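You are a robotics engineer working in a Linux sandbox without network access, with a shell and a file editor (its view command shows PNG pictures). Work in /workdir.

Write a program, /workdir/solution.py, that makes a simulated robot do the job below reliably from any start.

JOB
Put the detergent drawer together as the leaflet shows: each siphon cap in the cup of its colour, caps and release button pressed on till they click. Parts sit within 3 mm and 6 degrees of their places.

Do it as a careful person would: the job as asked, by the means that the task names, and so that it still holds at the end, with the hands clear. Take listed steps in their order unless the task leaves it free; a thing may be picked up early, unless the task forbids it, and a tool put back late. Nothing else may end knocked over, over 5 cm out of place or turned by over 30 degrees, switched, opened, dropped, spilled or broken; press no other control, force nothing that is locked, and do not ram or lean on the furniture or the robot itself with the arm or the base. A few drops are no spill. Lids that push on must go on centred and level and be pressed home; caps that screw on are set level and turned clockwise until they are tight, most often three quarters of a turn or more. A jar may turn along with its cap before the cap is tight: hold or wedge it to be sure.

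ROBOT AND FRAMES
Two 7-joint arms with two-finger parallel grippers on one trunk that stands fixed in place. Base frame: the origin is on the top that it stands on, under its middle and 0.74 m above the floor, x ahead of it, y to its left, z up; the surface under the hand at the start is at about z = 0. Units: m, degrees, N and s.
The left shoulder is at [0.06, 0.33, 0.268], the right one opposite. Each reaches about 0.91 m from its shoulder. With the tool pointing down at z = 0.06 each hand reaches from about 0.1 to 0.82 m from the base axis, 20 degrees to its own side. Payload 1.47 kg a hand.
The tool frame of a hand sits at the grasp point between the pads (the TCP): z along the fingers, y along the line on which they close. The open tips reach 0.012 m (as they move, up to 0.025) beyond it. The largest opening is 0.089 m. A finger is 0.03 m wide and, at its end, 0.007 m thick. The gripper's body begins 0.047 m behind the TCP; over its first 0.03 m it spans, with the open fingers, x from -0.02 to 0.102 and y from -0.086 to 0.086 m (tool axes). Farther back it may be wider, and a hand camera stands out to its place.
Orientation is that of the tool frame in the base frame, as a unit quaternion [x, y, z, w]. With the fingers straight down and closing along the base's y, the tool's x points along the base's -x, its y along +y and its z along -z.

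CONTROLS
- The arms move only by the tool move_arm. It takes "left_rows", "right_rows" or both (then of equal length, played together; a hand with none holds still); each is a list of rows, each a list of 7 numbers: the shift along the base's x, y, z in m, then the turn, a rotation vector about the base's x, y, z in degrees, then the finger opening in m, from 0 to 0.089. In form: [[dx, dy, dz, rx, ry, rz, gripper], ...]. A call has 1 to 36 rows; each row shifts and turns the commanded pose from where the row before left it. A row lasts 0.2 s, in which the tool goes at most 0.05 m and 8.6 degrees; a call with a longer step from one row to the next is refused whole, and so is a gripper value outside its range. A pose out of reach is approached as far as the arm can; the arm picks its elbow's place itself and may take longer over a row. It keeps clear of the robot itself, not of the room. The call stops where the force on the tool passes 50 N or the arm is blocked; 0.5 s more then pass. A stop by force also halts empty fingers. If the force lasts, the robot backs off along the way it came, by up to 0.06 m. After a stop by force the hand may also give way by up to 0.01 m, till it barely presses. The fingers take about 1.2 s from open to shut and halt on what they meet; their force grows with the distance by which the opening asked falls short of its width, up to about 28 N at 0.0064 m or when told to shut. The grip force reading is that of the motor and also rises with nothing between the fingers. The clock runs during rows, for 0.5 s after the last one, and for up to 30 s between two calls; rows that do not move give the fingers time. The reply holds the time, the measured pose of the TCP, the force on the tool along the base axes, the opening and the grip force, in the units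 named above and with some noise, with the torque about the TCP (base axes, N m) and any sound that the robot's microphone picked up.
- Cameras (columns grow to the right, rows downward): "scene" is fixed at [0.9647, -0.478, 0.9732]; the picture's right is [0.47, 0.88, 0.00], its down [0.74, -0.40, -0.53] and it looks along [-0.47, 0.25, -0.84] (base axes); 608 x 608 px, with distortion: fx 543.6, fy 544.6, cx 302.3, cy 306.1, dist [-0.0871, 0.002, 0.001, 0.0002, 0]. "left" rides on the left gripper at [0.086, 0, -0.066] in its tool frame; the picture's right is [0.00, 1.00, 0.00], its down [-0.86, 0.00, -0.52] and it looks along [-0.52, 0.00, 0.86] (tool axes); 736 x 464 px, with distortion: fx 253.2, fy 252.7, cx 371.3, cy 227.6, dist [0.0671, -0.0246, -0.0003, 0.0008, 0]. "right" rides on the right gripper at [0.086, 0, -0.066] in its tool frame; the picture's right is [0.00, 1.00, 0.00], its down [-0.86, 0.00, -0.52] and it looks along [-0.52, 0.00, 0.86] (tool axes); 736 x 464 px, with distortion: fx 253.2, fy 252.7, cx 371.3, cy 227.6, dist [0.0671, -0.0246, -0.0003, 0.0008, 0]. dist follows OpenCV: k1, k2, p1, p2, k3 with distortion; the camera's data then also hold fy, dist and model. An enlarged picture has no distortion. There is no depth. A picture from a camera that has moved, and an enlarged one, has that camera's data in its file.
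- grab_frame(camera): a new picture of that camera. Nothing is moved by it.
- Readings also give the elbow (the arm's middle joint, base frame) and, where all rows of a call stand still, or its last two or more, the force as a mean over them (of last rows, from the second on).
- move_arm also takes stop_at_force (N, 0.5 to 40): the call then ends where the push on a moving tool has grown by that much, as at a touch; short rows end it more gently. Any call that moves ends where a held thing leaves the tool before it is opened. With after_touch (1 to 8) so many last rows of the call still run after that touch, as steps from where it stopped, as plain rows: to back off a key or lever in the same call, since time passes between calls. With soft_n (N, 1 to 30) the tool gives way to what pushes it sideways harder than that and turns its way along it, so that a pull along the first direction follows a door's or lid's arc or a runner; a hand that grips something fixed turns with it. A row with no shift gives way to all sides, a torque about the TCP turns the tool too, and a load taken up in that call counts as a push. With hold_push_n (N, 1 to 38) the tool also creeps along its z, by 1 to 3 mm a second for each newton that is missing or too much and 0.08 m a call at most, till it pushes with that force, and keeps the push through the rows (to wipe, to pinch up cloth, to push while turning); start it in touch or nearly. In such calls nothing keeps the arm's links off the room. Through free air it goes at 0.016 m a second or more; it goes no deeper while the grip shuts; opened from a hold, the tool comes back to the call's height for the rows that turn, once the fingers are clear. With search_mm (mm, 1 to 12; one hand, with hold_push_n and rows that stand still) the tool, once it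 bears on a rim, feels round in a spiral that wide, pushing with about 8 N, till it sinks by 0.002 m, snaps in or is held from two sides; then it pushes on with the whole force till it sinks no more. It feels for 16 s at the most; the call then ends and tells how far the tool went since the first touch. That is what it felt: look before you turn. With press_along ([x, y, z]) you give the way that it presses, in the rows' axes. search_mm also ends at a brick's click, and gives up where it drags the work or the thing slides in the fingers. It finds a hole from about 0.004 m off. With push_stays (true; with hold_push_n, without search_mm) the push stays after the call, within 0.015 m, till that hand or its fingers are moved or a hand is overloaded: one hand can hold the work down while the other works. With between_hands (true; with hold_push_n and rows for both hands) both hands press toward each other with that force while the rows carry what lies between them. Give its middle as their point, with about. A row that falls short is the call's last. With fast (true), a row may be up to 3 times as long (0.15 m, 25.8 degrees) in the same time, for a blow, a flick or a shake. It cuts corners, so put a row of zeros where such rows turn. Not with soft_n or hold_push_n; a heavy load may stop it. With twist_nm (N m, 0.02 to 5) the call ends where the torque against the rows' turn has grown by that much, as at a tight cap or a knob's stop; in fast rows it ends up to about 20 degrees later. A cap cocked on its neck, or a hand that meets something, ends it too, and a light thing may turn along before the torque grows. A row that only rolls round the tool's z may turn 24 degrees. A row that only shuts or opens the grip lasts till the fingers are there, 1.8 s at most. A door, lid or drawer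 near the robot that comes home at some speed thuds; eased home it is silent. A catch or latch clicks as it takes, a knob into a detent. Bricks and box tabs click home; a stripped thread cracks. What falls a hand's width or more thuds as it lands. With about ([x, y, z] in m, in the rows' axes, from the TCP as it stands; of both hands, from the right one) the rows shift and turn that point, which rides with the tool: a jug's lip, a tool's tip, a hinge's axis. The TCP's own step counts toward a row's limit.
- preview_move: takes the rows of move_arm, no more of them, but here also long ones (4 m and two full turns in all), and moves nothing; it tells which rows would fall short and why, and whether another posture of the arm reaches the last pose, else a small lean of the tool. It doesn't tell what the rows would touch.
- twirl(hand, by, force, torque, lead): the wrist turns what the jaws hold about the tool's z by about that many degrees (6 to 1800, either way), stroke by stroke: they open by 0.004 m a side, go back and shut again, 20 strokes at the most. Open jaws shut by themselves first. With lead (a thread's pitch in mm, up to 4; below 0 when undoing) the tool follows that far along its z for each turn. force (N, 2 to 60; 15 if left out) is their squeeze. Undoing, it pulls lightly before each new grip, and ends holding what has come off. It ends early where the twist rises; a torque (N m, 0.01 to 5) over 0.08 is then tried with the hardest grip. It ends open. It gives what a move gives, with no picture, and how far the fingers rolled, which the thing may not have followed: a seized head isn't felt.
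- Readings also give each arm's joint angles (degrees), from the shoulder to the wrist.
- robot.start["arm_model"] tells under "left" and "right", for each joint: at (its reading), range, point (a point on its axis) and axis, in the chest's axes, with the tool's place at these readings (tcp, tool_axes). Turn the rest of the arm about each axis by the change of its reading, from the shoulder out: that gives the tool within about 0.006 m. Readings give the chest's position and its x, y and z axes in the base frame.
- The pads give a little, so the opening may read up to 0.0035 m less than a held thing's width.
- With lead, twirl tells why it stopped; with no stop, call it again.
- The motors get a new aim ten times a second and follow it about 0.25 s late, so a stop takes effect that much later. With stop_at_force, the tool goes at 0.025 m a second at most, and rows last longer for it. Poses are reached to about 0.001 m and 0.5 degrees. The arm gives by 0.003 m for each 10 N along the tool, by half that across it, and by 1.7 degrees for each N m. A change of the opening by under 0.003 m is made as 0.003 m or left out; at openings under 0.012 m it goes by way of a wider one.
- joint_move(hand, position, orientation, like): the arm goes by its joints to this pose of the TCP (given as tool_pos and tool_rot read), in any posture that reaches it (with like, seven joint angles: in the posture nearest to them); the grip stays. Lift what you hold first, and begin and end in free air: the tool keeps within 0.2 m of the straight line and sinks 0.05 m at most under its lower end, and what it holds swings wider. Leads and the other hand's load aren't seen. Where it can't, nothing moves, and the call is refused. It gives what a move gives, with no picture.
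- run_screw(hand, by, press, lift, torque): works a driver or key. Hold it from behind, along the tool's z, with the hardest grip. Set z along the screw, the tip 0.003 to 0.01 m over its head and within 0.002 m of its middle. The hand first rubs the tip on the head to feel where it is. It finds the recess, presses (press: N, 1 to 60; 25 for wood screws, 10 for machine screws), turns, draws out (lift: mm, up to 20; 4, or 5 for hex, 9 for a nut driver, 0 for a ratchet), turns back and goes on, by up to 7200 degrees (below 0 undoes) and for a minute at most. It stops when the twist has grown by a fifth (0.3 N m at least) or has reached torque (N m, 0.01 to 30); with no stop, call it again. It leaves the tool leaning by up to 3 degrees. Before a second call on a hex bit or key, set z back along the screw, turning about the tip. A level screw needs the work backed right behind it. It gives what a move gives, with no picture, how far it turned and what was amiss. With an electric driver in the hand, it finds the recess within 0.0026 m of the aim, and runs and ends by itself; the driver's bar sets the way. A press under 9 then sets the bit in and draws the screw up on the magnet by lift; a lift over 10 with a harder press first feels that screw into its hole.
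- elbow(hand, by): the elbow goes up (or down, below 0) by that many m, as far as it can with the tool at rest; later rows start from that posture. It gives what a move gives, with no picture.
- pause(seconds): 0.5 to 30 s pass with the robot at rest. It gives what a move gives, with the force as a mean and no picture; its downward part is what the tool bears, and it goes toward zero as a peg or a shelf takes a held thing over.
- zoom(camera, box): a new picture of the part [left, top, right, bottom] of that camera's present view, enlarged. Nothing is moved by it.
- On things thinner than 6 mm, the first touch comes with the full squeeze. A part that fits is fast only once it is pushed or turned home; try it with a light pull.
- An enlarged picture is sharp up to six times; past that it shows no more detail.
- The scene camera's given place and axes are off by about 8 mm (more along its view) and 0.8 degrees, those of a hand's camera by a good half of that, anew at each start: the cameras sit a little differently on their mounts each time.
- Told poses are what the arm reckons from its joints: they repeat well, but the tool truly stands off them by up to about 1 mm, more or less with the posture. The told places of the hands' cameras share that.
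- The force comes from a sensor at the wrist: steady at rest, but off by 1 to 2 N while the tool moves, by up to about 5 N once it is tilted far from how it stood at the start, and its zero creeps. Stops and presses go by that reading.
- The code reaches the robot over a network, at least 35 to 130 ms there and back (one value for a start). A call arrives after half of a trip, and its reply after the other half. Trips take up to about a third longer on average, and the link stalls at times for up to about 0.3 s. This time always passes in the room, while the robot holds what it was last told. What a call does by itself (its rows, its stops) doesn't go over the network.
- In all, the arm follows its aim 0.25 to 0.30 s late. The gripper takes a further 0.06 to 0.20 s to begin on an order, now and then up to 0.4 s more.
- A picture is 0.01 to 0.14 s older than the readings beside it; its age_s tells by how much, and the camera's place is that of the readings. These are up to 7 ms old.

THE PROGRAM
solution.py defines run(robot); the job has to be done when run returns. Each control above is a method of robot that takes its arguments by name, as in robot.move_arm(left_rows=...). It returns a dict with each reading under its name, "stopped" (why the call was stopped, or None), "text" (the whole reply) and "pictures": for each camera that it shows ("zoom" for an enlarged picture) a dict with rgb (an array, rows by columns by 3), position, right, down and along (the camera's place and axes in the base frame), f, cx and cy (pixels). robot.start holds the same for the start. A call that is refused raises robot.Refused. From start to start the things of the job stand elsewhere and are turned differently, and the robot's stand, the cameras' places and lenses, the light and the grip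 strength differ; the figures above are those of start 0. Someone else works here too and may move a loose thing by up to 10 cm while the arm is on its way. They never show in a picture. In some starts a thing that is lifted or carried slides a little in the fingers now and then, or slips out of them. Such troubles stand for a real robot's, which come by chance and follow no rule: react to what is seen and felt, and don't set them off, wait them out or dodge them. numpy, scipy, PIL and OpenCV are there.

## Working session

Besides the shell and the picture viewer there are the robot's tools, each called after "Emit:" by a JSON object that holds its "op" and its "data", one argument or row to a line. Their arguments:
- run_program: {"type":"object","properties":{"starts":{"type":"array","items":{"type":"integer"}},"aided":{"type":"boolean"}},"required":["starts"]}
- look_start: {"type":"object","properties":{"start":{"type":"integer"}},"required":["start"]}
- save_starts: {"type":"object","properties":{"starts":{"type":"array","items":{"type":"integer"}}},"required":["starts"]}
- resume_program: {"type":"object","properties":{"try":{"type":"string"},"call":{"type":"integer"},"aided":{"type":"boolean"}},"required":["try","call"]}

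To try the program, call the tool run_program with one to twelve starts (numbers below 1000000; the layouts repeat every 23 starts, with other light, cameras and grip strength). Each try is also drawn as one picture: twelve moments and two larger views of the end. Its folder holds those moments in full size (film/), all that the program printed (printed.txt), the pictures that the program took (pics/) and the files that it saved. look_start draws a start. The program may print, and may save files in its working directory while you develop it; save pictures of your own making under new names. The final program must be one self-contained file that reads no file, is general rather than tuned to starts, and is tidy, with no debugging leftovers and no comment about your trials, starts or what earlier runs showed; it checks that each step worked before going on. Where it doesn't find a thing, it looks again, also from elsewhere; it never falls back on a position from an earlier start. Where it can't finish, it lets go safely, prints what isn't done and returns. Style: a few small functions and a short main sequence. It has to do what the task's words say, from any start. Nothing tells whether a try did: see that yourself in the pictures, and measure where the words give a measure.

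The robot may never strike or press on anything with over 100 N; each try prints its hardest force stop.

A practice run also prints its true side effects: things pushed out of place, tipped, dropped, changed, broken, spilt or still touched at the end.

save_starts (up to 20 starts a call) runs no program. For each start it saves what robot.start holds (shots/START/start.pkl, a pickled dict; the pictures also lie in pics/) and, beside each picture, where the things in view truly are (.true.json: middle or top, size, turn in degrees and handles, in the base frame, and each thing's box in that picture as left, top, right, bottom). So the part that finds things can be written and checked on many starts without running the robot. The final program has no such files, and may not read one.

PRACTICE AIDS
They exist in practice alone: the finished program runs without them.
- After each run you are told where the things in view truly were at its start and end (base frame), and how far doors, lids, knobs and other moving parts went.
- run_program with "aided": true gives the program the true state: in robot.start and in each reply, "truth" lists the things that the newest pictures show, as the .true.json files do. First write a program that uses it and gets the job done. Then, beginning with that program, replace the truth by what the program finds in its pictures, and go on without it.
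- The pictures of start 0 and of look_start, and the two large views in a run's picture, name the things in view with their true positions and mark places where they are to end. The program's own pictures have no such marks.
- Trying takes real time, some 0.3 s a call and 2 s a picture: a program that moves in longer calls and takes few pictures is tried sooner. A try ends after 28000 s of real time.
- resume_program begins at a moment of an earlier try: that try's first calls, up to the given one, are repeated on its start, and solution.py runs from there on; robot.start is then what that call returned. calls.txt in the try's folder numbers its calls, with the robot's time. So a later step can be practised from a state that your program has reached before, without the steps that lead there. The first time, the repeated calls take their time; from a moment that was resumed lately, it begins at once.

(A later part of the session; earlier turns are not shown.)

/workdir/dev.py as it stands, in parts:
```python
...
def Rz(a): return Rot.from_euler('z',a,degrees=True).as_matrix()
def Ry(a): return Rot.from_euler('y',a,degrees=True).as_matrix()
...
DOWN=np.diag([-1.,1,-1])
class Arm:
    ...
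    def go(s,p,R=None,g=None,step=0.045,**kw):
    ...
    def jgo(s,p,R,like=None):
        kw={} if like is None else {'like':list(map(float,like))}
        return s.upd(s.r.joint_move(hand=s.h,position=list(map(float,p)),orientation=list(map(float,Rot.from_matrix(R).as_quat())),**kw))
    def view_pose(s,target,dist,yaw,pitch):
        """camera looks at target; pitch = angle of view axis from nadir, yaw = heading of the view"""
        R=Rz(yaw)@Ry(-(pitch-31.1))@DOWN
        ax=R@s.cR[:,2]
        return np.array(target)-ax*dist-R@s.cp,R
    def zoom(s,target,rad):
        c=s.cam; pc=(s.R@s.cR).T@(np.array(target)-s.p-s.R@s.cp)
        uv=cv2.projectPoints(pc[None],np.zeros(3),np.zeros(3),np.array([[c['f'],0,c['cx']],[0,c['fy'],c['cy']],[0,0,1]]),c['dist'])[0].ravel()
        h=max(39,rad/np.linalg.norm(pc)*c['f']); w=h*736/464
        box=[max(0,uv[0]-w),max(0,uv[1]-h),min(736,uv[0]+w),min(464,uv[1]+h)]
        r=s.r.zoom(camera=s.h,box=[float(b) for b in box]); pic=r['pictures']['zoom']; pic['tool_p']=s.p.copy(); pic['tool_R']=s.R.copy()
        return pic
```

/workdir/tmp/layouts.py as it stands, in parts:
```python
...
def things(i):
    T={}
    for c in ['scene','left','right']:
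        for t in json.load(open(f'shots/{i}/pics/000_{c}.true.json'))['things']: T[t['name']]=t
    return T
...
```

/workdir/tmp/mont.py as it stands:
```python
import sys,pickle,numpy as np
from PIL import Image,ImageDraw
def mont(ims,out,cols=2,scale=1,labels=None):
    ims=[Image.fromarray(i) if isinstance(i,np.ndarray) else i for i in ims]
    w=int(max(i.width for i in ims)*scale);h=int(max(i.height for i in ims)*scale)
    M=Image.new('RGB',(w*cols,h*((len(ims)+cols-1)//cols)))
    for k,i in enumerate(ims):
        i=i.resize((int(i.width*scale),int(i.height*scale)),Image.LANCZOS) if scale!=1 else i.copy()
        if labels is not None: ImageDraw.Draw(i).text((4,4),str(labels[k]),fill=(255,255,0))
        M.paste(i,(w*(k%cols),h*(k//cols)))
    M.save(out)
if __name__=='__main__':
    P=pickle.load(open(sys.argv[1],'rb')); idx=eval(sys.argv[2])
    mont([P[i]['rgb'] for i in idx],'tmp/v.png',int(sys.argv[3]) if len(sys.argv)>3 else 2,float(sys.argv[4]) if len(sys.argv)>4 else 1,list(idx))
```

View /workdir/tmp/v.png

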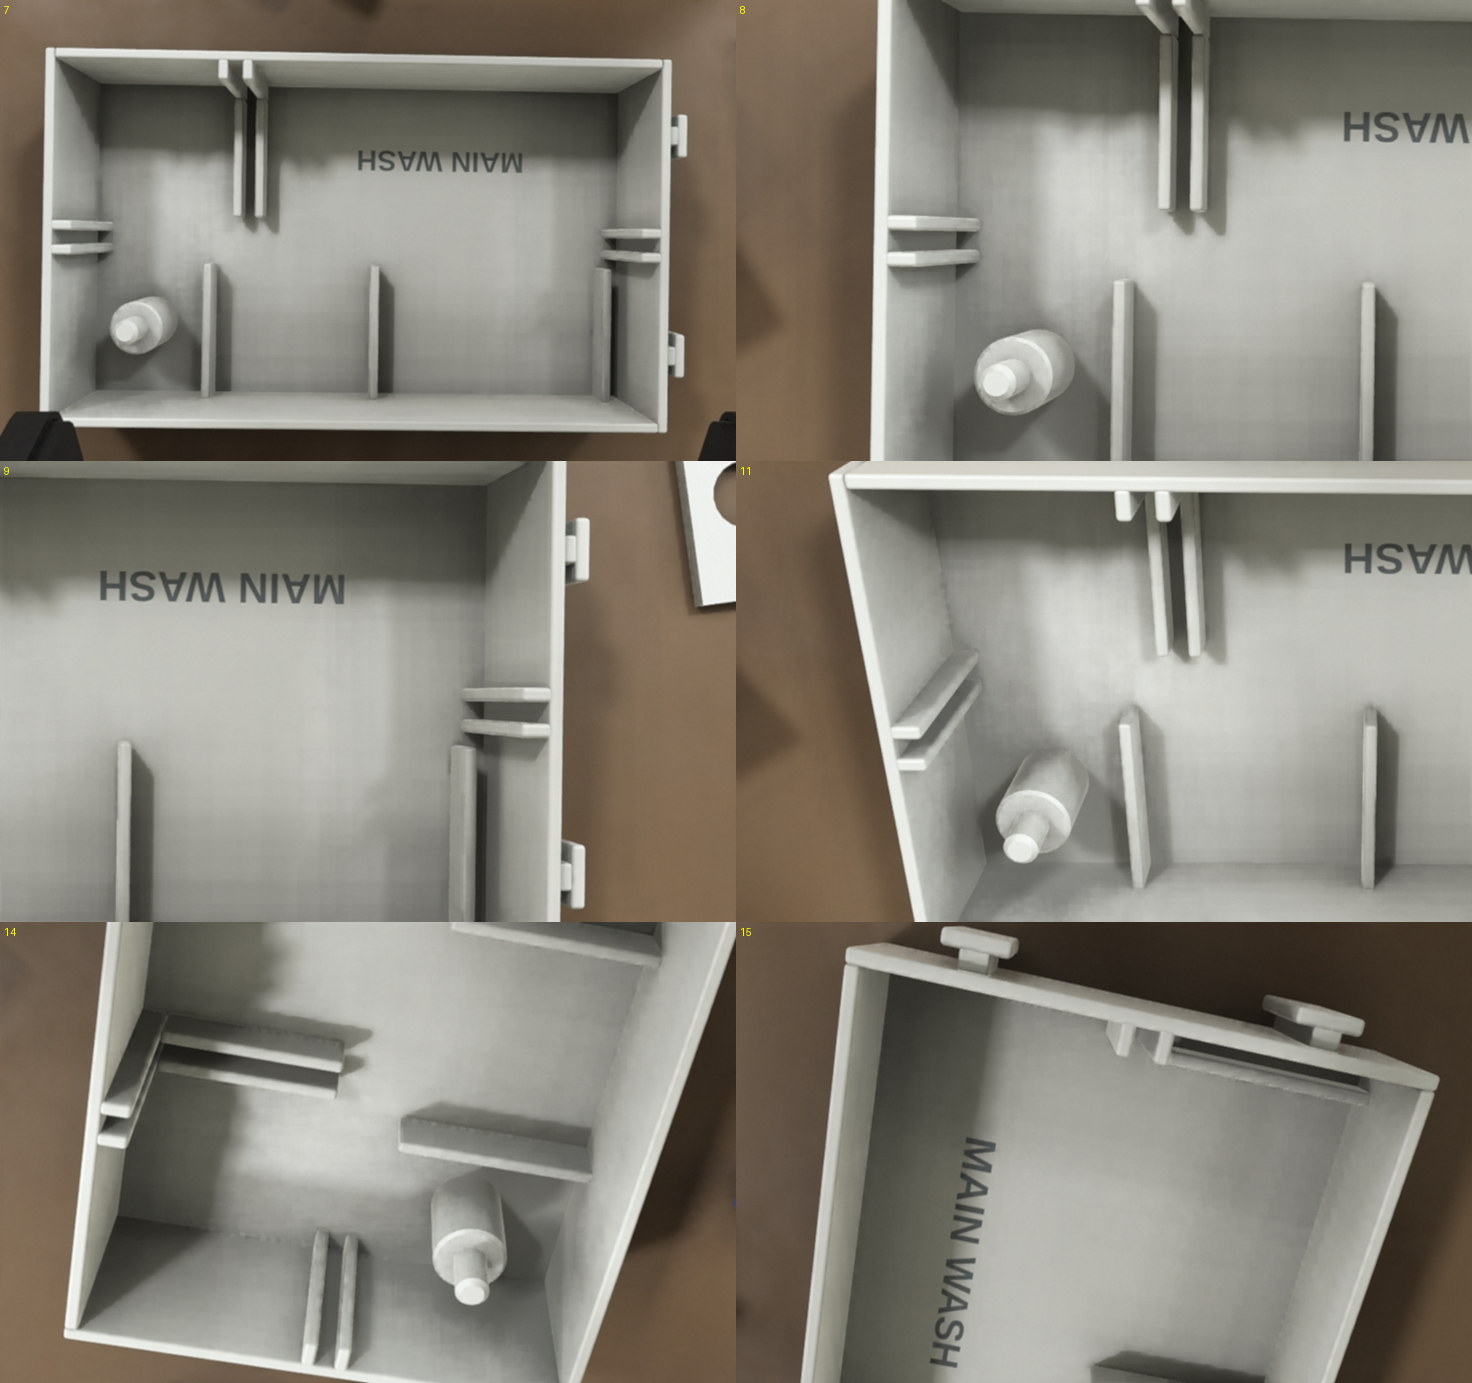

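```bash
cd /workdir; cat > tmp/kin0.py <<'E'
import pickle,numpy as np,os,sys
sys.path.insert(0,'tmp')
from layouts import things
from scipy.spatial.transform import Rotation as Rot
np.set_printoptions(precision=4,suppress=True,linewidth=200)
def fk(m,q):
    R=np.eye(3);t=np.zeros(3);pts=[];axs=[]
    for k in range(7):
        p=np.array(m['point'][k]);a=np.array(m['axis'][k]);a/=np.linalg.norm(a)
        pts.append(R@p+t);axs.append(R@a)
        r=Rot.from_rotvec(a*np.radians(q[k]-m['at'][k])).as_matrix()
        t=t+R@(p-r@p);R=R@r
    return np.array(pts),np.array(axs),R@m['tcp']+t,R@np.array(m['tool_axes']).T
for i in (0,9):
  d=pickle.load(open(f'shots/{i}/start.pkl','rb'))
  for h in('left','right'):
    P,A,t,R=fk(d['arm_model'][h],np.zeros(7)); print(h);print(np.c_[P,A]);print(t,R.ravel())
m=d['arm_model']['right']
print(fk(m,[-59.1,-69.,52.8,151.8,47.5,93.3,175.4])[2]+[0,0,.2679],[ 0.3094,-0.2768,0.1842])
print(fk(m,[-30.3,-57.8,36.8,137.7,45.,81.2,129.8])[2]+[0,0,.2679],[ 0.3535,-0.1447,0.3301])
names=['detergent drawer','drawer divider','liquid flap','softener cup','bleach cup','blue siphon cap','green siphon cap','cup cover','release button','drawer front']
print('   ',' '.join(f'{n[:14]:>14}' for n in names))
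for i in range(23):
    if i==13: continue
    T=things(i); s=1 if T['detergent drawer']['centre'][1]>0 else -1
    print(f'{i:2d}','L' if s>0 else 'R',' '.join('%4.2f %4.2f %4.2f'%tuple(np.hypot(*(np.array(T[n]['centre'][:2])-b)) for b in([.06,.33*s],[.06,-.33*s],[0,0])) for n in names))
E
python3 tmp/kin0.py
```

```text
left
[[ 0.06    0.33    0.      0.      0.     -1.    ]
 [ 0.06    0.33    0.     -0.      1.      0.    ]
 [ 0.06    0.33    0.293   0.     -0.     -1.    ]
 [ 0.1125  0.33    0.2931  0.0001  1.     -0.    ]
 [ 0.035   0.3299  0.6356 -0.0001  0.     -1.    ]
 [ 0.035   0.3299  0.6356  0.0001  1.     -0.    ]
 [-0.041   0.3299  0.7326 -0.     -0.     -1.    ]]
[-0.041   0.3299  0.8824] [-1.     -0.0001  0.      0.0001 -1.      0.      0.      0.      1.    ]
right
[[ 0.06   -0.33    0.      0.      0.      1.    ]
 [ 0.06   -0.33    0.     -0.0001  1.      0.    ]
 [ 0.06   -0.33    0.2931  0.     -0.      1.    ]
 [ 0.1126 -0.33    0.293   0.      1.      0.    ]
 [ 0.0351 -0.33    0.6355  0.     -0.      1.    ]
 [ 0.0351 -0.33    0.6355 -0.      1.      0.0001]
 [-0.0409 -0.33    0.7325  0.0001 -0.0001  1.    ]]
[-0.0409 -0.3299  0.8823] [-1.     -0.      0.0001  0.     -1.     -0.0001  0.0001 -0.0001  1.    ]
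left
[[ 0.06    0.33    0.      0.      0.     -1.    ]
 [ 0.06    0.33    0.     -0.      1.      0.    ]
 [ 0.0601  0.33    0.293  -0.0001 -0.     -1.    ]
 [ 0.1126  0.33    0.293   0.      1.     -0.    ]
 [ 0.0351  0.33    0.6355 -0.     -0.     -1.    ]
 [ 0.0351  0.33    0.6355 -0.0001  1.      0.    ]
 [-0.0408  0.33    0.7325 -0.0001  0.0001 -1.    ]]
[-0.0408  0.33    0.8823] [-1.     -0.0001  0.0001  0.0001 -1.     -0.0001  0.0001 -0.0001  1.    ]
right
[[ 0.06   -0.33    0.      0.      0.      1.    ]
 [ 0.06   -0.33    0.     -0.      1.      0.    ]
 [ 0.06   -0.33    0.293  -0.      0.      1.    ]
 [ 0.1126 -0.33    0.2931 -0.      1.      0.    ]
 [ 0.0351 -0.3299  0.6356 -0.      0.0001  1.    ]
 [ 0.0351 -0.3299  0.6356  0.      1.     -0.    ]
 [-0.0409 -0.33    0.7325  0.      0.0001  1.    ]]
[-0.0409 -0.33    0.8823] [-1.      0.      0.     -0.     -1.      0.0001  0.      0.0001  1.    ]
[ 0.3091 -0.2765  0.1839] [0.3094, -0.2768, 0.1842]
[ 0.3534 -0.1446  0.33  ] [0.3535, -0.1447, 0.3301]
    detergent draw drawer divider    liquid flap   softener cup     bleach cup blue siphon ca green siphon c      cup cover release button   drawer front
 0 R 0.32 0.66 0.45 0.20 0.46 0.15 0.22 0.45 0.17 0.33 0.41 0.23 0.49 0.30 0.29 0.59 0.96 0.77 0.17 0.70 0.41 0.63 0.92 0.77 0.43 0.91 0.67 0.65 1.10 0.89
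 1 L 0.27 0.74 0.49 0.30 0.47 0.27 0.26 0.48 0.25 0.40 0.38 0.28 0.38 0.62 0.44 0.26 0.60 0.37 0.17 0.49 0.16 0.46 0.96 0.71 0.39 0.68 0.50 0.49 0.91 0.70
 2 R 0.32 0.57 0.37 0.38 0.81 0.58 0.35 0.82 0.58 0.34 0.89 0.62 0.23 0.69 0.43 0.12 0.67 0.38 0.43 0.77 0.58 0.15 0.52 0.21 0.30 0.41 0.19 0.45 0.26 0.21
 3 L 0.23 0.71 0.45 0.41 0.28 0.18 0.37 0.32 0.16 0.15 0.51 0.19 0.35 0.53 0.36 0.44 0.83 0.63 0.22 0.46 0.19 0.37 0.89 0.63 0.48 0.90 0.69 0.51 0.85 0.67
 4 R 0.27 0.86 0.57 0.60 0.95 0.77 0.58 0.96 0.77 0.51 1.07 0.80 0.67 1.21 0.95 0.34 0.75 0.52 0.46 0.84 0.64 0.14 0.56 0.27 0.25 0.47 0.24 0.20 0.47 0.14
 5 R 0.27 0.75 0.49 0.57 0.94 0.75 0.54 0.94 0.74 0.41 1.00 0.72 0.51 1.03 0.78 0.14 0.57 0.28 0.57 1.12 0.86 0.35 0.56 0.39 0.17 0.63 0.36 0.25 0.43 0.17Traceback (most recent call last):
  File "/workdir/tmp/kin0.py", line 26, in <module>
    print(f'{i:2d}','L' if s>0 else 'R',' '.join('%4.2f %4.2f %4.2f'%tuple(np.hypot(*(np.array(T[n]['centre'][:2])-b)) for b in([.06,.33*s],[.06,-.33*s],[0,0])) for n in names))
                                        ~~~~~~~~^^^^^^^^^^^^^^^^^^^^^^^^^^^^^^^^^^^^^^^^^^^^^^^^^^^^^^^^^^^^^^^^^^^^^^^^^^^^^^^^^^^^^^^^^^^^^^^^^^^^^^^^^^^^^^^^^^^^^^^^^^^^^^^^
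  File "/workdir/tmp/kin0.py", line 26, in <genexpr>
    print(f'{i:2d}','L' if s>0 else 'R',' '.join('%4.2f %4.2f %4.2f'%tuple(np.hypot(*(np.array(T[n]['centre'][:2])-b)) for b in([.06,.33*s],[.06,-.33*s],[0,0])) for n in names))
                                                                     ~~~~~^^^^^^^^^^^^^^^^^^^^^^^^^^^^^^^^^^^^^^^^^^^^^^^^^^^^^^^^^^^^^^^^^^^^^^^^^^^^^^^^^^^^^^
  File "/workdir/tmp/kin0.py", line 26, in <genexpr>
    print(f'{i:2d}','L' if s>0 else 'R',' '.join('%4.2f %4.2f %4.2f'%tuple(np.hypot(*(np.array(T[n]['centre'][:2])-b)) for b in([.06,.33*s],[.06,-.33*s],[0,0])) for n in names))
                                                                                               ~^^^
KeyError: 'release button'
```

```bash
cd /workdir; sed -i "s/for n in names))$/if n in T else '      --      ' for n in names))/" tmp/kin0.py; sed -i "s/print('   ',' '.join(f'{n\[:14\]:>14}' if n in T else '      --      ' for n in names))//" tmp/kin0.py; python3 tmp/kin0.py | tail -17
cat > solution.py <<'E'
import sys; sys.path.insert(0,'/workdir')
from dev import *
def run(robot):
    T={t['name']:t for t in robot.start['truth']}
    A=Arm(robot,'right'); L=Arm(robot,'left'); pics=[]
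    def shot(A,name,t,rad):
        p=A.zoom(t,rad); p['name']=name; p['hand']=A.h; pics.append(p); return p
    def tour(A,name,views,rad,dist=0.24):
        d=T[name]; c=np.array(d['centre'])
        for yaw,pitch in views:
            p,R=A.view_pose(c,dist,yaw,pitch)
            try: r=A.jgo(p,R)
            except robot.Refused as e: print(name,yaw,pitch,'refused',e); continue
            if r['stopped']: print(r['stopped'])
            robot.pause(seconds=0.5)
            shot(A,name,c,rad); print(len(pics)-1,name,yaw,pitch,A.p,A.q)
    A.go([0.5,-0.42,0.35])
    tour(L,'softener cup',[(-17,0),(-17,30),(-60,35),(-107,35),(-150,35),(160,35)],0.045)
    tour(L,'bleach cup',[(-61,0),(-61,30),(-20,35),(-107,35),(-150,35),(160,35)],0.045)
    L.go(L.p+[0,0,.1]);L.go([0.35,0.25,0.35])
    tour(A,'cup cover',[(62,0),(62,35),(20,35),(-28,35),(-70,35),(-118,35)],0.055)
    tour(A,'drawer front',[(-52,0),(-52,25),(-52,55),(-10,40),(38,40),(100,35),(128,35)],0.058)
    tour(A,'blue siphon cap',[(21,0),(111,40),(-69,55),(21,40)],0.03)
    tour(A,'release button',[(17,0),(17,50),(-163,40),(-73,30)],0.03)
    A.go(A.p+[0,0,.1])
    tour(A,'detergent drawer',[(-70,0),(-70,30),(-115,40),(-160,45),(155,40),(110,30),(20,30)],0.1,0.3)
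    A.go(A.p+[0,0,.1]);A.go([0.5,-0.42,0.35])
    T['blk']=dict(centre=[0.097,-0.125,0.03])
    tour(L,'blk',[(-169,25),(-169,45),(-130,40),(-79,40),(-79,10),(150,35)],0.08,0.26)
    pickle.dump(pics,open('pics.pkl','wb'))
E
```

```text
 5 R 0.27 0.75 0.49 0.57 0.94 0.75 0.54 0.94 0.74 0.41 1.00 0.72 0.51 1.03 0.78 0.14 0.57 0.28 0.57 1.12 0.86 0.35 0.56 0.39 0.17 0.63 0.36 0.25 0.43 0.17
 6 L 0.21 0.59 0.34 0.35 0.42 0.26 0.32 0.41 0.22 0.36 0.31 0.12 0.54 0.20 0.27 0.26 0.75 0.49 0.36 0.50 0.35 0.25 0.86 0.56       --       0.40 0.96 0.69
 7 L 0.23 0.77 0.49 0.31 0.46 0.26 0.27 0.45 0.23 0.19 0.47 0.16 0.32 0.71 0.48 0.37 0.62 0.45 0.18 0.55 0.28 0.45 0.81 0.62 0.37 0.81 0.58 0.50 0.97 0.74
 8 R 0.22 0.82 0.52 0.46 0.92 0.69 0.44 0.93 0.69 0.42 0.99 0.71 0.56 1.11 0.85 0.39 0.74 0.54 0.35 0.78 0.55 0.23 0.64 0.39 0.32 0.71 0.49 0.19 0.50 0.22
 9 R 0.27 0.68 0.44 0.58 0.89 0.72 0.55 0.89 0.71 0.43 0.88 0.65 0.22 0.77 0.49 0.41 0.70 0.52 0.39 0.97 0.69 0.15 0.53 0.23 0.31 0.41 0.21 0.39 0.30 0.16
10 R 0.30 0.75 0.51 0.53 0.97 0.75 0.51 0.99 0.75 0.21 0.79 0.50 0.60 1.11 0.87 0.45 0.85 0.64 0.31 0.90 0.61 0.22 0.50 0.24 0.32 0.56 0.37       --      
11 R 0.28 0.63 0.41 0.56 0.93 0.74 0.56 0.96 0.76 0.37 0.80 0.57 0.34 0.93 0.64 0.35 0.50 0.34 0.62 1.09 0.86 0.18 0.48 0.17 0.11 0.68 0.38 0.28 0.45 0.24
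12 R 0.43 0.72 0.54 0.25 0.50 0.26 0.29 0.49 0.29 0.47 0.45 0.38 0.22 0.67 0.41 0.28 0.62 0.40 0.12 0.54 0.23 0.49 0.95 0.72 0.29 0.81 0.54 0.56 0.84 0.68
14 R 0.24 0.67 0.42 0.47 0.86 0.66 0.45 0.87 0.66 0.62 1.11 0.87 0.68 1.05 0.87 0.35 0.63 0.44 0.37 0.91 0.64 0.22 0.46 0.17 0.44 0.73 0.55 0.39 0.33 0.21
15 L 0.26 0.61 0.38 0.33 0.37 0.18 0.29 0.39 0.16 0.17 0.75 0.45 0.45 0.21 0.14 0.37 0.87 0.62 0.19 0.48 0.15 0.30 0.87 0.59 0.44 0.79 0.60 0.49 0.97 0.73
16 L 0.32 0.74 0.51 0.34 0.38 0.21 0.31 0.39 0.17 0.16 0.57 0.29 0.38 0.59 0.42 0.25 0.62 0.38 0.29 0.54 0.33 0.47 0.99 0.74 0.46 0.88 0.66 0.55 0.97 0.76
17 R 0.25 0.81 0.53 0.53 0.98 0.76 0.52 1.00 0.76 0.73 1.18 0.96 0.38 0.76 0.55 0.32 0.68 0.47 0.49 1.02 0.77 0.34 0.37 0.19 0.15 0.62 0.34 0.35 0.56 0.39
18 R 0.21 0.67 0.41 0.42 0.84 0.62 0.39 0.84 0.61 0.61 0.99 0.80 0.37 0.92 0.65 0.30 0.46 0.26 0.62 1.09 0.86 0.19 0.49 0.20 0.42 0.31 0.23 0.21 0.46 0.13
19 L 0.35 0.64 0.45 0.37 0.39 0.24 0.33 0.39 0.21 0.24 0.43 0.15 0.16 0.61 0.33 0.55 0.87 0.70 0.40 0.27 0.12 0.41 0.97 0.70 0.63 0.97 0.80 0.68 1.09 0.90
20 R 0.24 0.79 0.51 0.49 0.93 0.71 0.49 0.96 0.73 0.33 0.75 0.52 0.75 1.13 0.95 0.31 0.40 0.20 0.45 1.01 0.74 0.21 0.50 0.23       --       0.21 0.46 0.13
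21 R 0.21 0.77 0.49 0.56 0.97 0.77 0.54 0.97 0.76 0.51 1.00 0.77 0.40 0.75 0.55 0.11 0.77 0.45 0.61 1.16 0.90 0.12 0.55 0.22 0.14 0.58 0.30 0.32 0.47 0.29
22 L 0.30 0.70 0.47 0.34 0.38 0.21 0.30 0.40 0.19 0.13 0.57 0.28 0.13 0.53 0.20 0.48 0.86 0.66 0.32 0.54 0.34 0.38 0.92 0.66 0.50 1.01 0.76 0.66 1.02 0.84
```

Emit:
{"op": "run_program", "data": {
  "starts": [0],
  "aided": true
}}

```text
start 0: the program ran to its end; ended at 159 s after 136 calls; force stops 0; side effects: none; picture: runs/005_start0/film.png
truly, at the start (base frame, m): detergent drawer middle [0.374, -0.256, 0.023], turned -160.0 degrees; drawer divider middle [0.076, -0.129, 0.036], turned 101.0 degrees; liquid flap middle [0.119, -0.121, 0.035], turned -169.0 degrees; softener cup middle [0.229, -0.048, 0.016], turned -107.0 degrees; bleach cup middle [0.269, 0.113, 0.016], turned -151.0 degrees; cup cover middle [0.686, -0.34, 0.009], turned 152.0 degrees; drawer front middle [0.659, -0.594, 0.029], turned 128.0 degrees; blue siphon cap middle [0.637, -0.44, 0.008], turned 111.0 degrees; green siphon cap middle [0.226, -0.346, 0.008], turned -61.0 degrees; release button middle [0.459, -0.484, 0.009], turned -163.0 degrees; leaflet middle [0.249, -0.566, 0.133], turned 139.0 degrees
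truly, at the end (base frame, m): detergent drawer middle [0.374, -0.256, 0.023], turned -160.0 degrees; drawer divider middle [0.076, -0.129, 0.036], turned 101.0 degrees; liquid flap middle [0.119, -0.121, 0.035], turned -169.0 degrees; softener cup middle [0.229, -0.048, 0.016], turned -107.0 degrees; bleach cup middle [0.269, 0.113, 0.016], turned -151.0 degrees; cup cover middle [0.686, -0.34, 0.009], turned 152.0 degrees; drawer front middle [0.659, -0.594, 0.029], turned 128.0 degrees; blue siphon cap middle [0.637, -0.44, 0.008], turned 111.0 degrees; green siphon cap middle [0.226, -0.346, 0.008], turned -61.0 degrees; release button middle [0.459, -0.484, 0.009], turned -163.0 degrees; slotted block middle [0.098, -0.125, 0.01], turned 101.0 degrees; leaflet middle [0.249, -0.566, 0.133], turned 139.0 degrees
front -52 25 [ 0.6452 -0.5785  0.1721] [ -44.    45.6   33.8   65.5  -20.3   80.1 -141.3]
18 drawer front -52 55 [ 0.6029 -0.5242  0.1427] [ -24.6   15.6    7.7  118.7  -32.2   29.8 -119.7]
19 drawer front -10 40 [ 0.6025 -0.5846  0.1612] [ 21.2  36.3 -58.1  99.   40.2  57.3 139.6]
20 drawer front 38 40 [ 0.6141 -0.63    0.1614] [-18.8  32.9 -16.2  84.8  19.6  61.5 100.3]
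21 drawer front 100 35 [ 0.6676 -0.6392  0.1653] [-34.4  54.   14.5  47.   -8.6  82.5  55.5]
22 drawer front 128 35 [ 0.6864 -0.6283  0.1654] [-28.9  67.7  14.8  21.6 -11.9  94.5  28.4]
blue siphon cap 21 0 refused it found no way there; nothing moved
23 blue siphon cap 111 40 [ 0.6585 -0.4932  0.1409] [-16.9  38.5  -1.2  76.1   8.3  71.   48.1]
24 blue siphon cap -69 55 [ 0.6042 -0.3564  0.1211] [-18.9  20.   25.2 114.4 -43.4  49.1 -76.9]
25 blue siphon cap 21 40 [ 0.5838 -0.4613  0.1408] [ 18.   17.4 -35.8 115.7  22.2  44.8 128.1]
26 release button 17 0 [ 0.4984 -0.4725  0.1479] [ 27.7  33.6 -47.6  97.3   5.9  84.7 141.1]
27 release button 17 50 [ 0.3833 -0.5082  0.1298] [-30.4 -17.1  -3.4 156.   26.3  31.7 107.9]
28 release button -163 40 [ 0.5135 -0.4661  0.1411] [-27.3  12.2  13.3 115.8  -8.5  60.  -26.5]
29 release button -73 30 [ 0.4489 -0.4519  0.1492] [  -3.8   -5.3  -13.8  136.4   -0.7   49.4 -124.2]
30 detergent drawer -70 0 [ 0.3872 -0.2945  0.2216] [  14.6  -16.9  -24.2  135.9   20.9   75.8 -126.1]
31 detergent drawer -70 30 [ 0.3519 -0.1969  0.2152] [ 14.1 -29.4   8.9 146.2   5.9  62.8 -90.8]
32 detergent drawer -115 40 [ 0.4137 -0.1686  0.2015] [ 10.7  -8.7  16.1 129.6  -3.5  65.7 -36.9]
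33 detergent drawer -160 45 [ 0.4789 -0.2176  0.1925] [ 21.4   6.   -6.1 113.9  -0.5  73.8  -4.4]
34 detergent drawer 155 40 [ 0.4612 -0.2957  0.2013] [ -0.6  -5.    3.1 125.8   4.8  67.1  25.5]
35 detergent drawer 110 30 [ 0.396  -0.3155  0.2153] [-29.6 -29.8  29.2 143.6  14.9  63.1  59.6]
36 detergent drawer 20 30 [ 0.3143 -0.2784  0.2151] [-43.8 -60.5  42.8 151.7  35.9  83.2 135.2]
37 blk -169 25 [ 0.126  -0.1197  0.1901] [ 8.700e+01 -1.000e-01 -2.700e+00  1.235e+02 -7.400e+00  5.730e+01
  9.950e+01]
38 blk -169 45 [ 0.1795 -0.1092  0.1701] [ 77.9   2.9  -9.1 123.7  16.9  57.1  70. ]
39 blk -130 40 [ 0.1431 -0.0706  0.1769] [ 50.4 -12.3  24.1 139.1  16.9  48.3 113.2]
40 blk -79 40 [ 0.084  -0.0557  0.1771] [  6.5 -62.2  67.8 141.5  61.3  73.8 142.2]
blk -79 10 refused it found no way there; nothing moved
41 blk 150 35 [ 0.1476 -0.1542  0.1822] [ 62.3   9.1  17.1 113.7   0.3  60.2  49.2]
```

```bash
cd /workdir; grep -E "^[0-9]+ " runs/005_start0/printed.txt | cut -c1-30 | head -18 | tr '\n' ';'; python3 tmp/mont.py runs/005_start0/pics.pkl "[0,2,6,8,11,13,16,17,18,20,21,22]" 3 0.85
```

```text
0 softener cup -17 0 [ 0.2688 ;1 softener cup -17 30 [ 0.1961;2 softener cup -60 35 [ 0.2059;3 softener cup -107 35 [ 0.243;4 softener cup -150 35 [ 0.269;5 softener cup 160 35 [ 0.2726;6 bleach cup -61 0 [0.2883 0.0;7 bleach cup -61 30 [0.2527 0.;8 bleach cup -20 35 [0.2256 0.;9 bleach cup -107 35 [0.2827 0;10 bleach cup -150 35 [0.3092 ;11 bleach cup 160 35 [0.3127 0;12 cup cover 62 35 [ 0.665  -0;13 cup cover 20 35 [ 0.6432 -0;14 cup cover -28 35 [ 0.6453 -;15 cup cover -70 35 [ 0.6698 -;16 cup cover -118 35 [ 0.7063 ;17 drawer front -52 25 [ 0.645;
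```

View /workdir/tmp/v.png

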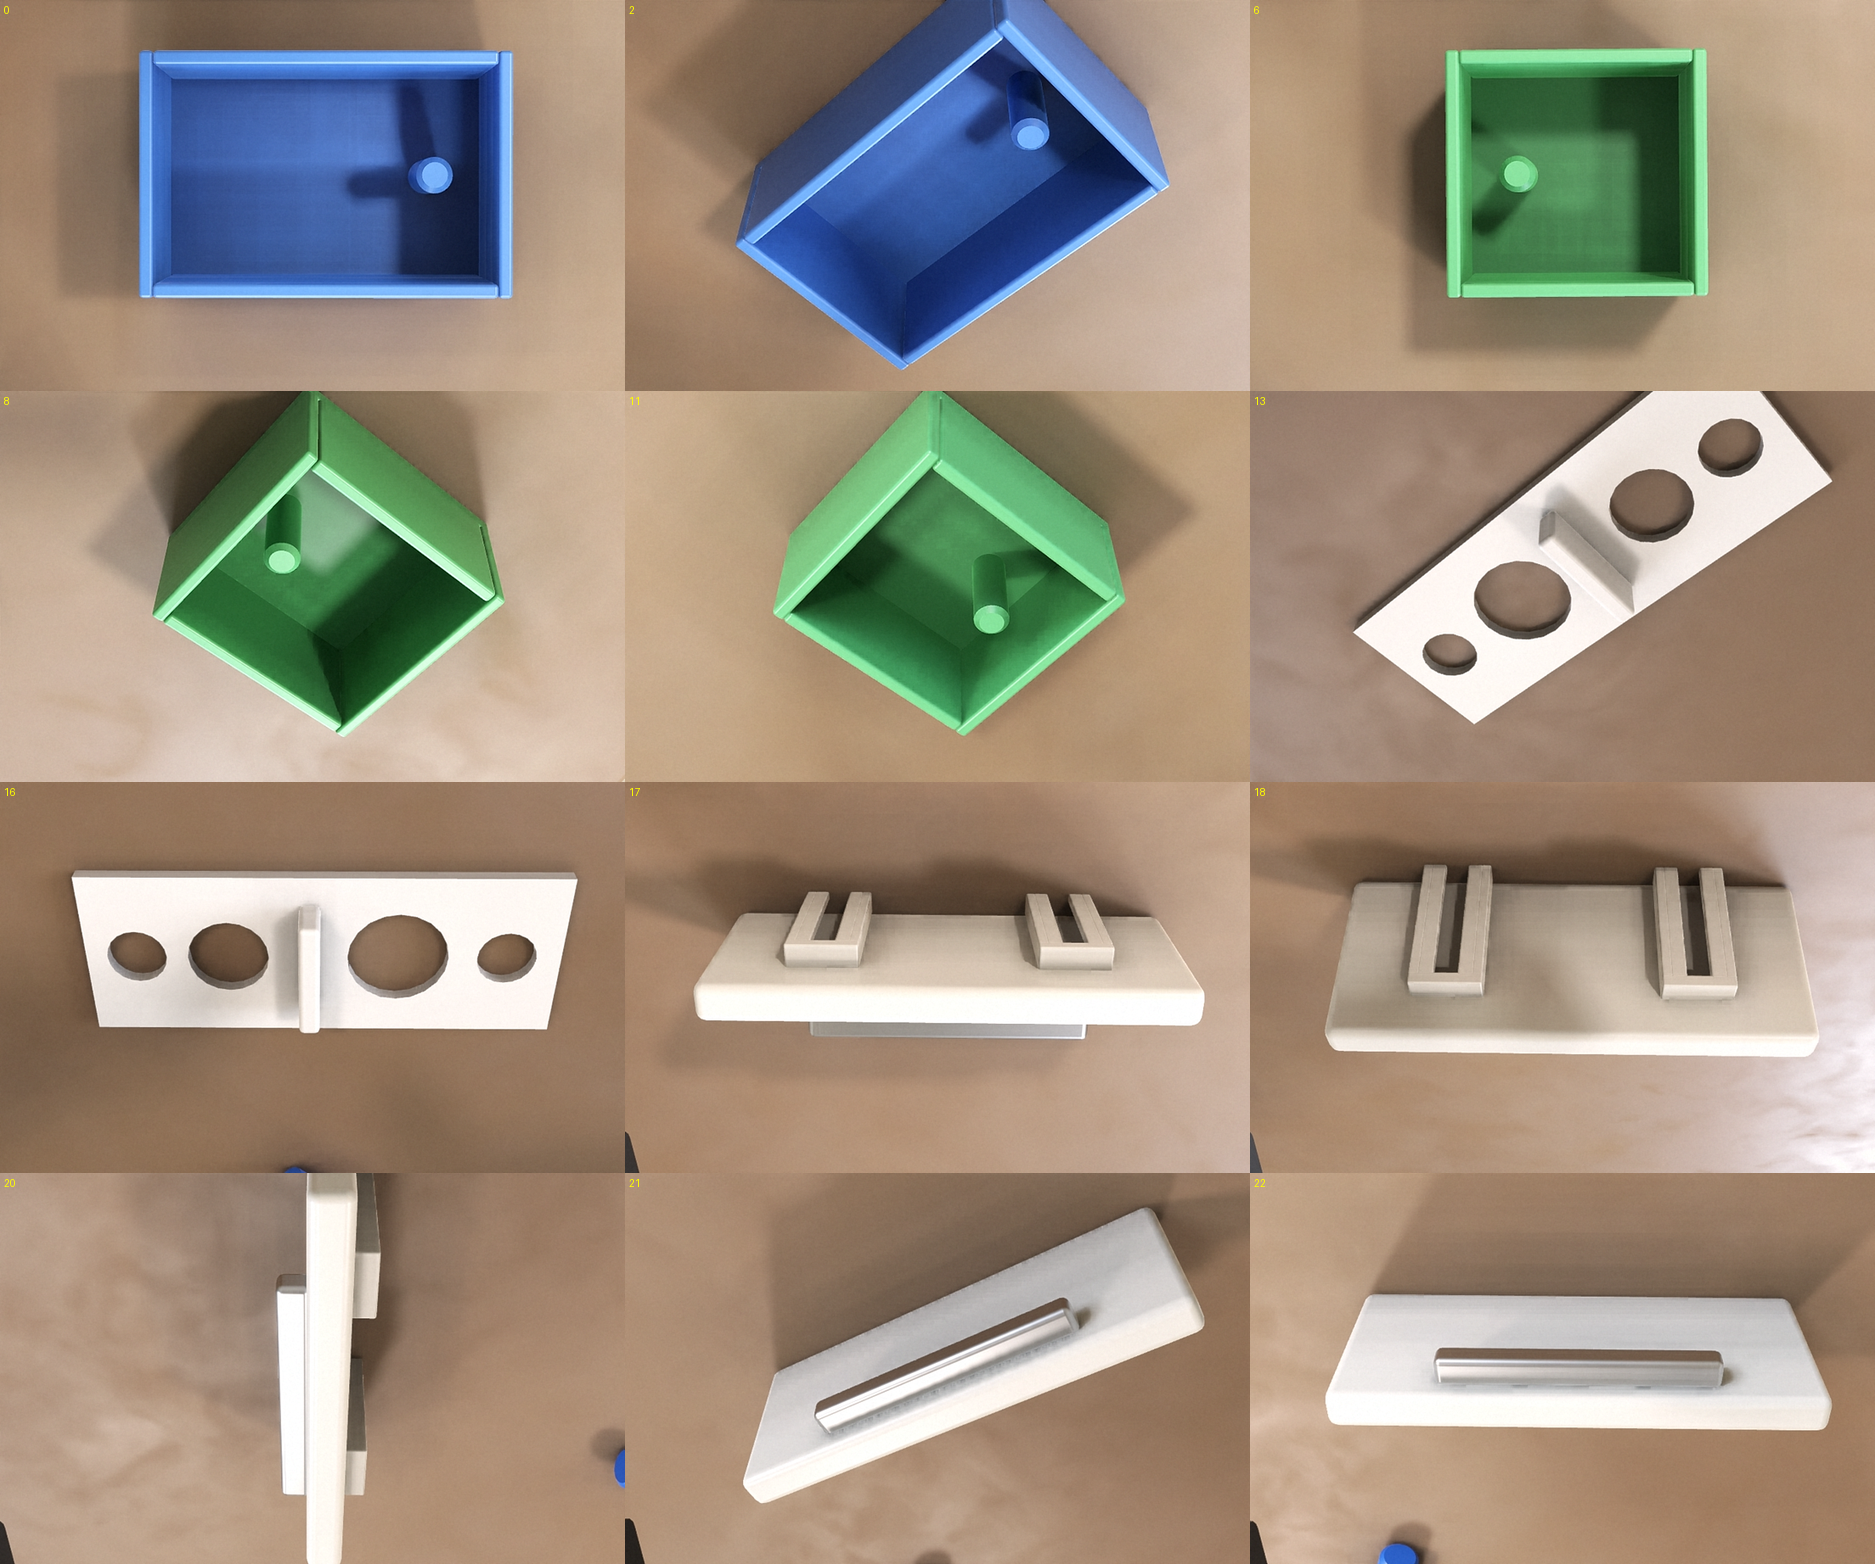

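```bash
cd /workdir; python3 tmp/mont.py runs/005_start0/pics.pkl "[23,24,25,26,27,28,37,38,39,40,41,33]" 3 0.85
```

```text
(no output)
```

View /workdir/tmp/v.png

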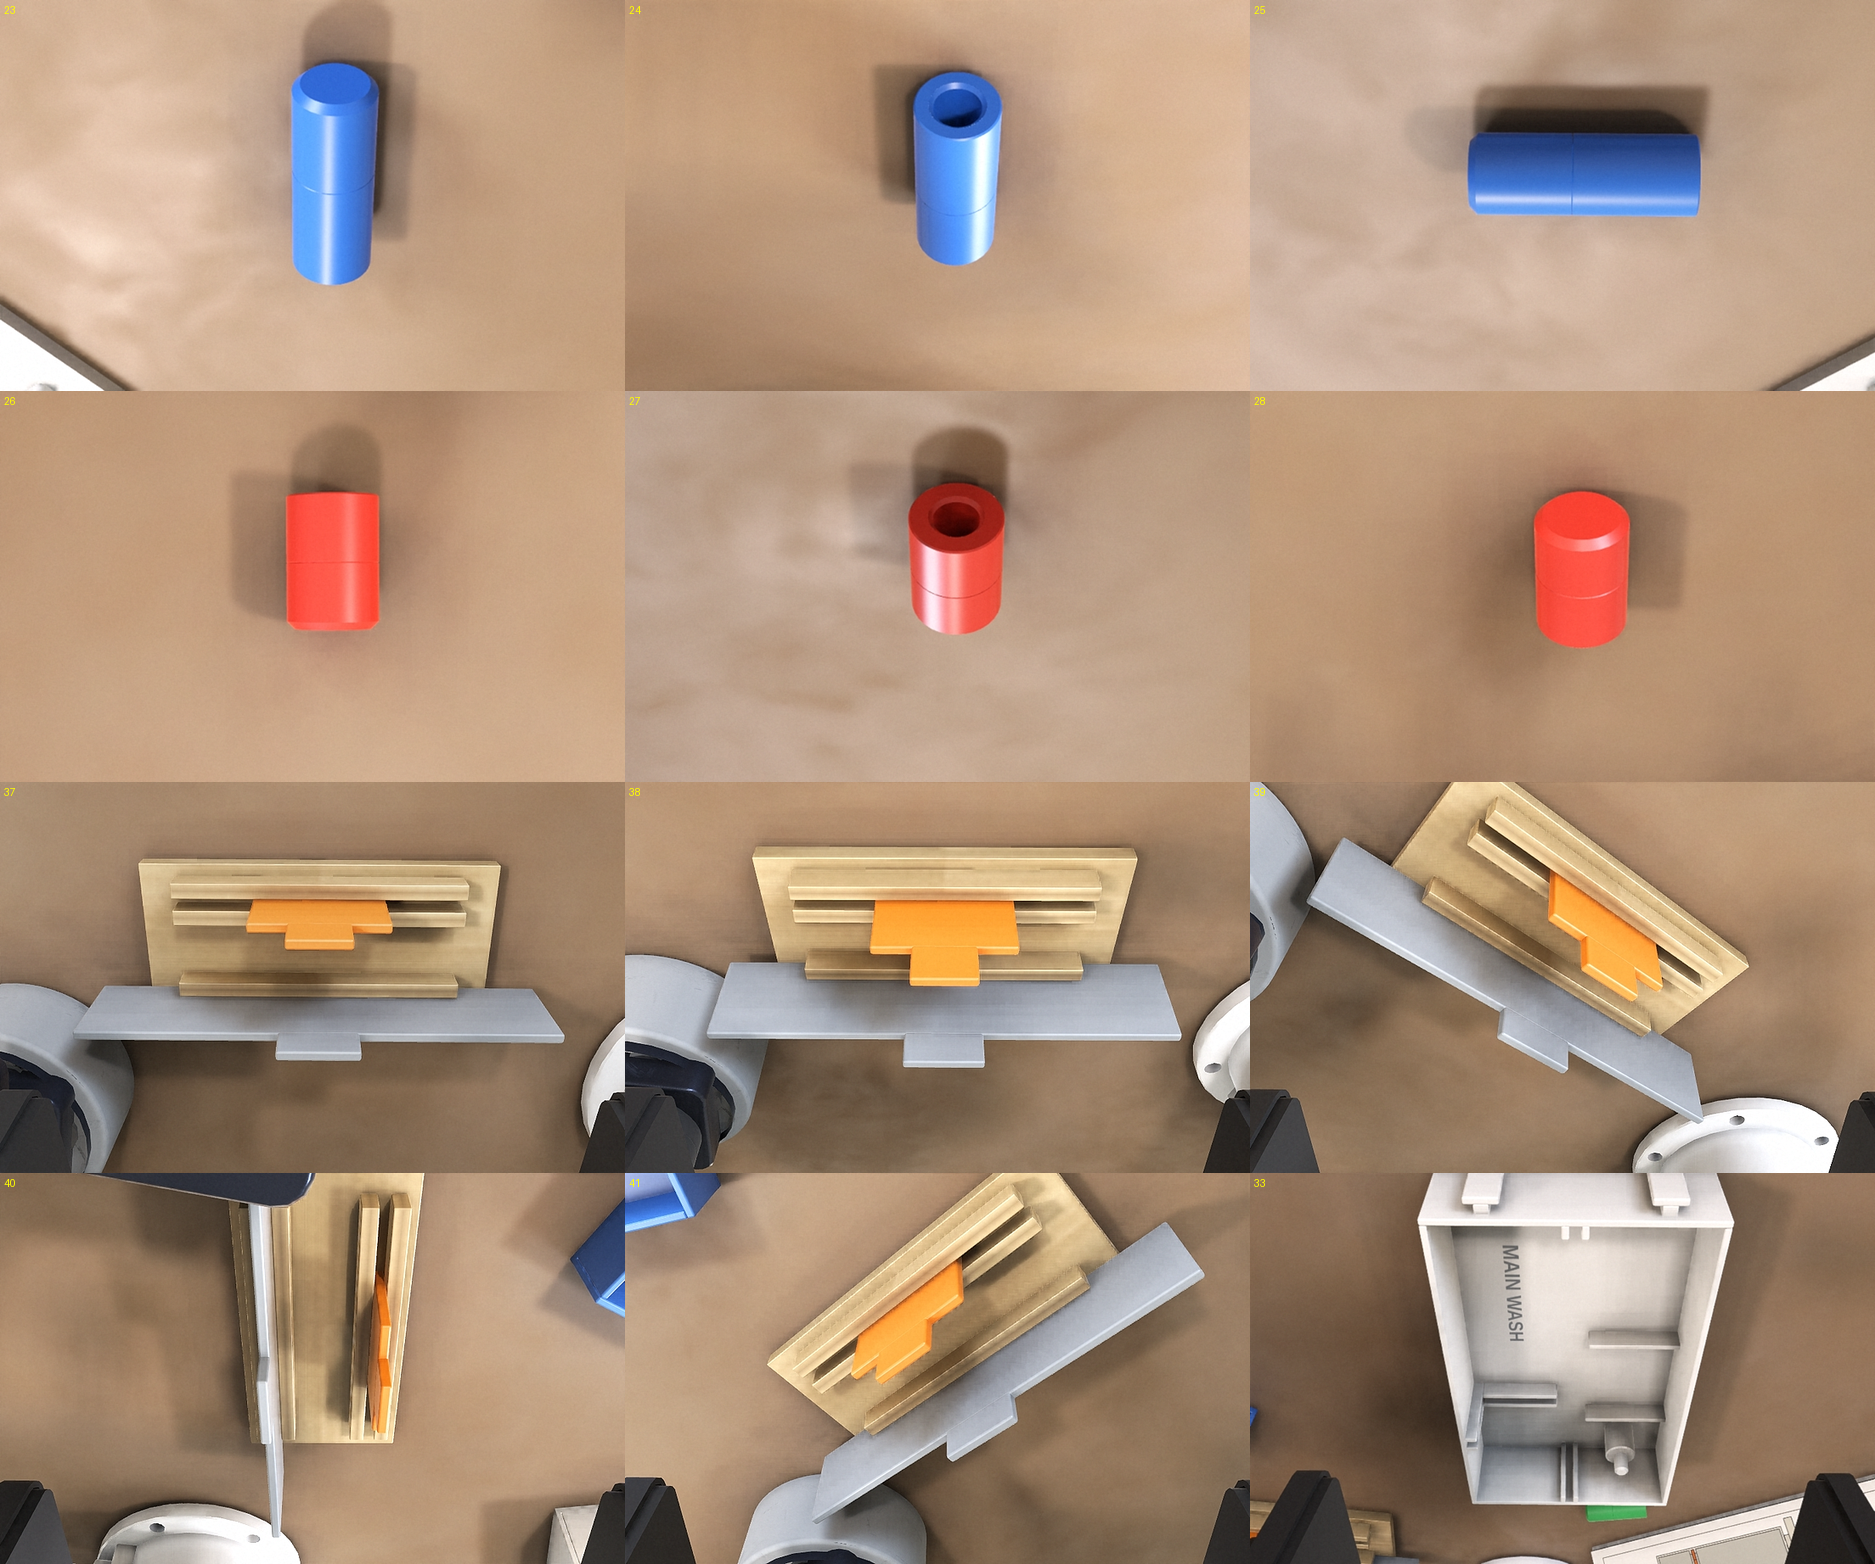

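```bash
cd /workdir; cat > solution.py <<'E'
import sys; sys.path.insert(0,'/workdir')
from dev import *
import time
def run(robot):
    A=Arm(robot,'right'); pics=[]; c=robot.start['pictures']['scene']; t0=time.time()
    def shot(tp,rad,g):
        X=A.p+A.R@tp; pc=np.array([c['right'],c['down'],c['along']])@(X-c['position'])
        u,v=c['f']*pc[:2]/pc[2]+[c['cx'],c['cy']]; h=max(51,rad/pc[2]*c['f'])
        t=time.time()
        p=robot.zoom(camera='scene',box=[float(x) for x in(max(0,u-h),max(0,v-h),min(608,u+h),min(608,v+h))])['pictures']['zoom']
        p.update(tool_p=A.p.copy(),tool_R=A.R.copy(),q=A.q.copy(),g=A.last['right_gripper_width']); pics.append(p); print(len(pics)-1,A.p,A.q,p['g'],time.time()-t)
    P=np.array([0.36,-0.62,0.2])
    d=P-c['position']; d/=np.linalg.norm(d)
    az=np.degrees(np.arctan2(d[1],d[0])); el=np.degrees(np.arcsin(-d[2])); print(az,el)
    B=Rz(az)@Ry(el)@Rz(-az)
    for yaw,gs in((az,(0.089,0.03,0.0)),(az-90,(0.0,0.089))):
        R=B@Rz(yaw)@DOWN
        A.jgo(P,R)
        for g in gs:
            t=time.time();A.go(A.p,g=g); A.go(A.p); robot.pause(seconds=1); A.go(A.p); print(time.time()-t)
            shot([0,0,-0.03],0.075,g)
            if g>0.08: shot([0,0,-0.14],0.2,g)
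    pickle.dump(pics,open('pics.pkl','wb')); print(time.time()-t0)
E
```

```text
(no output)
```

Emit:
{"op": "run_program", "data": {
  "starts": [9]
}}

```text
start 9: the program ran to its end; ended at 27 s after 29 calls; force stops 0; side effects: none; picture: runs/006_start9/film.png
truly, at the start (base frame, m): detergent drawer middle [0.332, -0.294, 0.023], turned -43.0 degrees; drawer divider middle [0.637, -0.346, 0.036], turned -45.0 degrees; liquid flap middle [0.606, -0.377, 0.035], turned 45.0 degrees; softener cup middle [0.481, -0.438, 0.016], turned -12.0 degrees; bleach cup middle [0.258, -0.417, 0.016], turned -69.0 degrees; cup cover middle [0.132, -0.193, 0.009], turned -35.0 degrees; drawer front middle [0.155, 0.048, 0.029], turned 53.0 degrees; blue siphon cap middle [0.459, -0.247, 0.008], turned -135.0 degrees; green siphon cap middle [0.342, -0.603, 0.008], turned 89.0 degrees; release button middle [0.201, -0.055, 0.009], turned 42.0 degrees; leaflet middle [0.489, -0.019, 0.133], turned -47.0 degrees; slotted block middle [0.621, -0.361, 0.01], turned -45.0 degrees
truly, at the end (base frame, m): detergent drawer middle [0.332, -0.294, 0.023], turned -43.0 degrees; drawer divider middle [0.637, -0.346, 0.036], turned -45.0 degrees; liquid flap middle [0.606, -0.377, 0.035], turned 45.0 degrees; softener cup middle [0.481, -0.438, 0.016], turned -12.0 degrees; bleach cup middle [0.258, -0.417, 0.016], turned -69.0 degrees; cup cover middle [0.132, -0.193, 0.009], turned -35.0 degrees; drawer front middle [0.155, 0.048, 0.029], turned 53.0 degrees; blue siphon cap middle [0.459, -0.247, 0.008], turned -135.0 degrees; green siphon cap middle [0.342, -0.603, 0.008], turned 89.0 degrees; release button middle [0.201, -0.055, 0.009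], turned 42.0 degrees; leaflet middle [0.489, -0.019, 0.133], turned -47.0 degrees; slotted block middle [0.621, -0.361, 0.01], turned -45.0 degrees
81.84939953772944 16.811620755692456
7.250561952590942
0 [ 0.3603 -0.6197  0.1999] [-20.3 -14.1 -16.8 138.6 -25.   49.5  77. ] 0.0889 1.1289663314819336
1 [ 0.3603 -0.6197  0.1999] [-20.3 -14.1 -16.8 138.6 -25.   49.5  77. ] 0.0889 1.1208689212799072
9.37053632736206
2 [ 0.3603 -0.6197  0.1998] [-20.3 -14.1 -16.8 138.6 -25.   49.5  77. ] 0.0296 1.7240922451019287
8.154956340789795
3 [ 0.3603 -0.6197  0.1998] [-20.3 -14.1 -16.8 138.6 -25.   49.5  77. ] 0.0 1.1039247512817383
9.788206338882446
4 [ 0.3603 -0.62    0.2003] [-85.4 -19.8  45.5 139.5  -0.2  45.7 147.7] 0.0 1.1502275466918945
9.265943765640259
5 [ 0.3602 -0.62    0.2001] [-85.4 -19.7  45.5 139.5  -0.2  45.7 147.7] 0.0885 1.0728254318237305
6 [ 0.3602 -0.62    0.2001] [-85.4 -19.7  45.5 139.5  -0.2  45.7 147.7] 0.0885 1.0598199367523193
61.78495216369629
```

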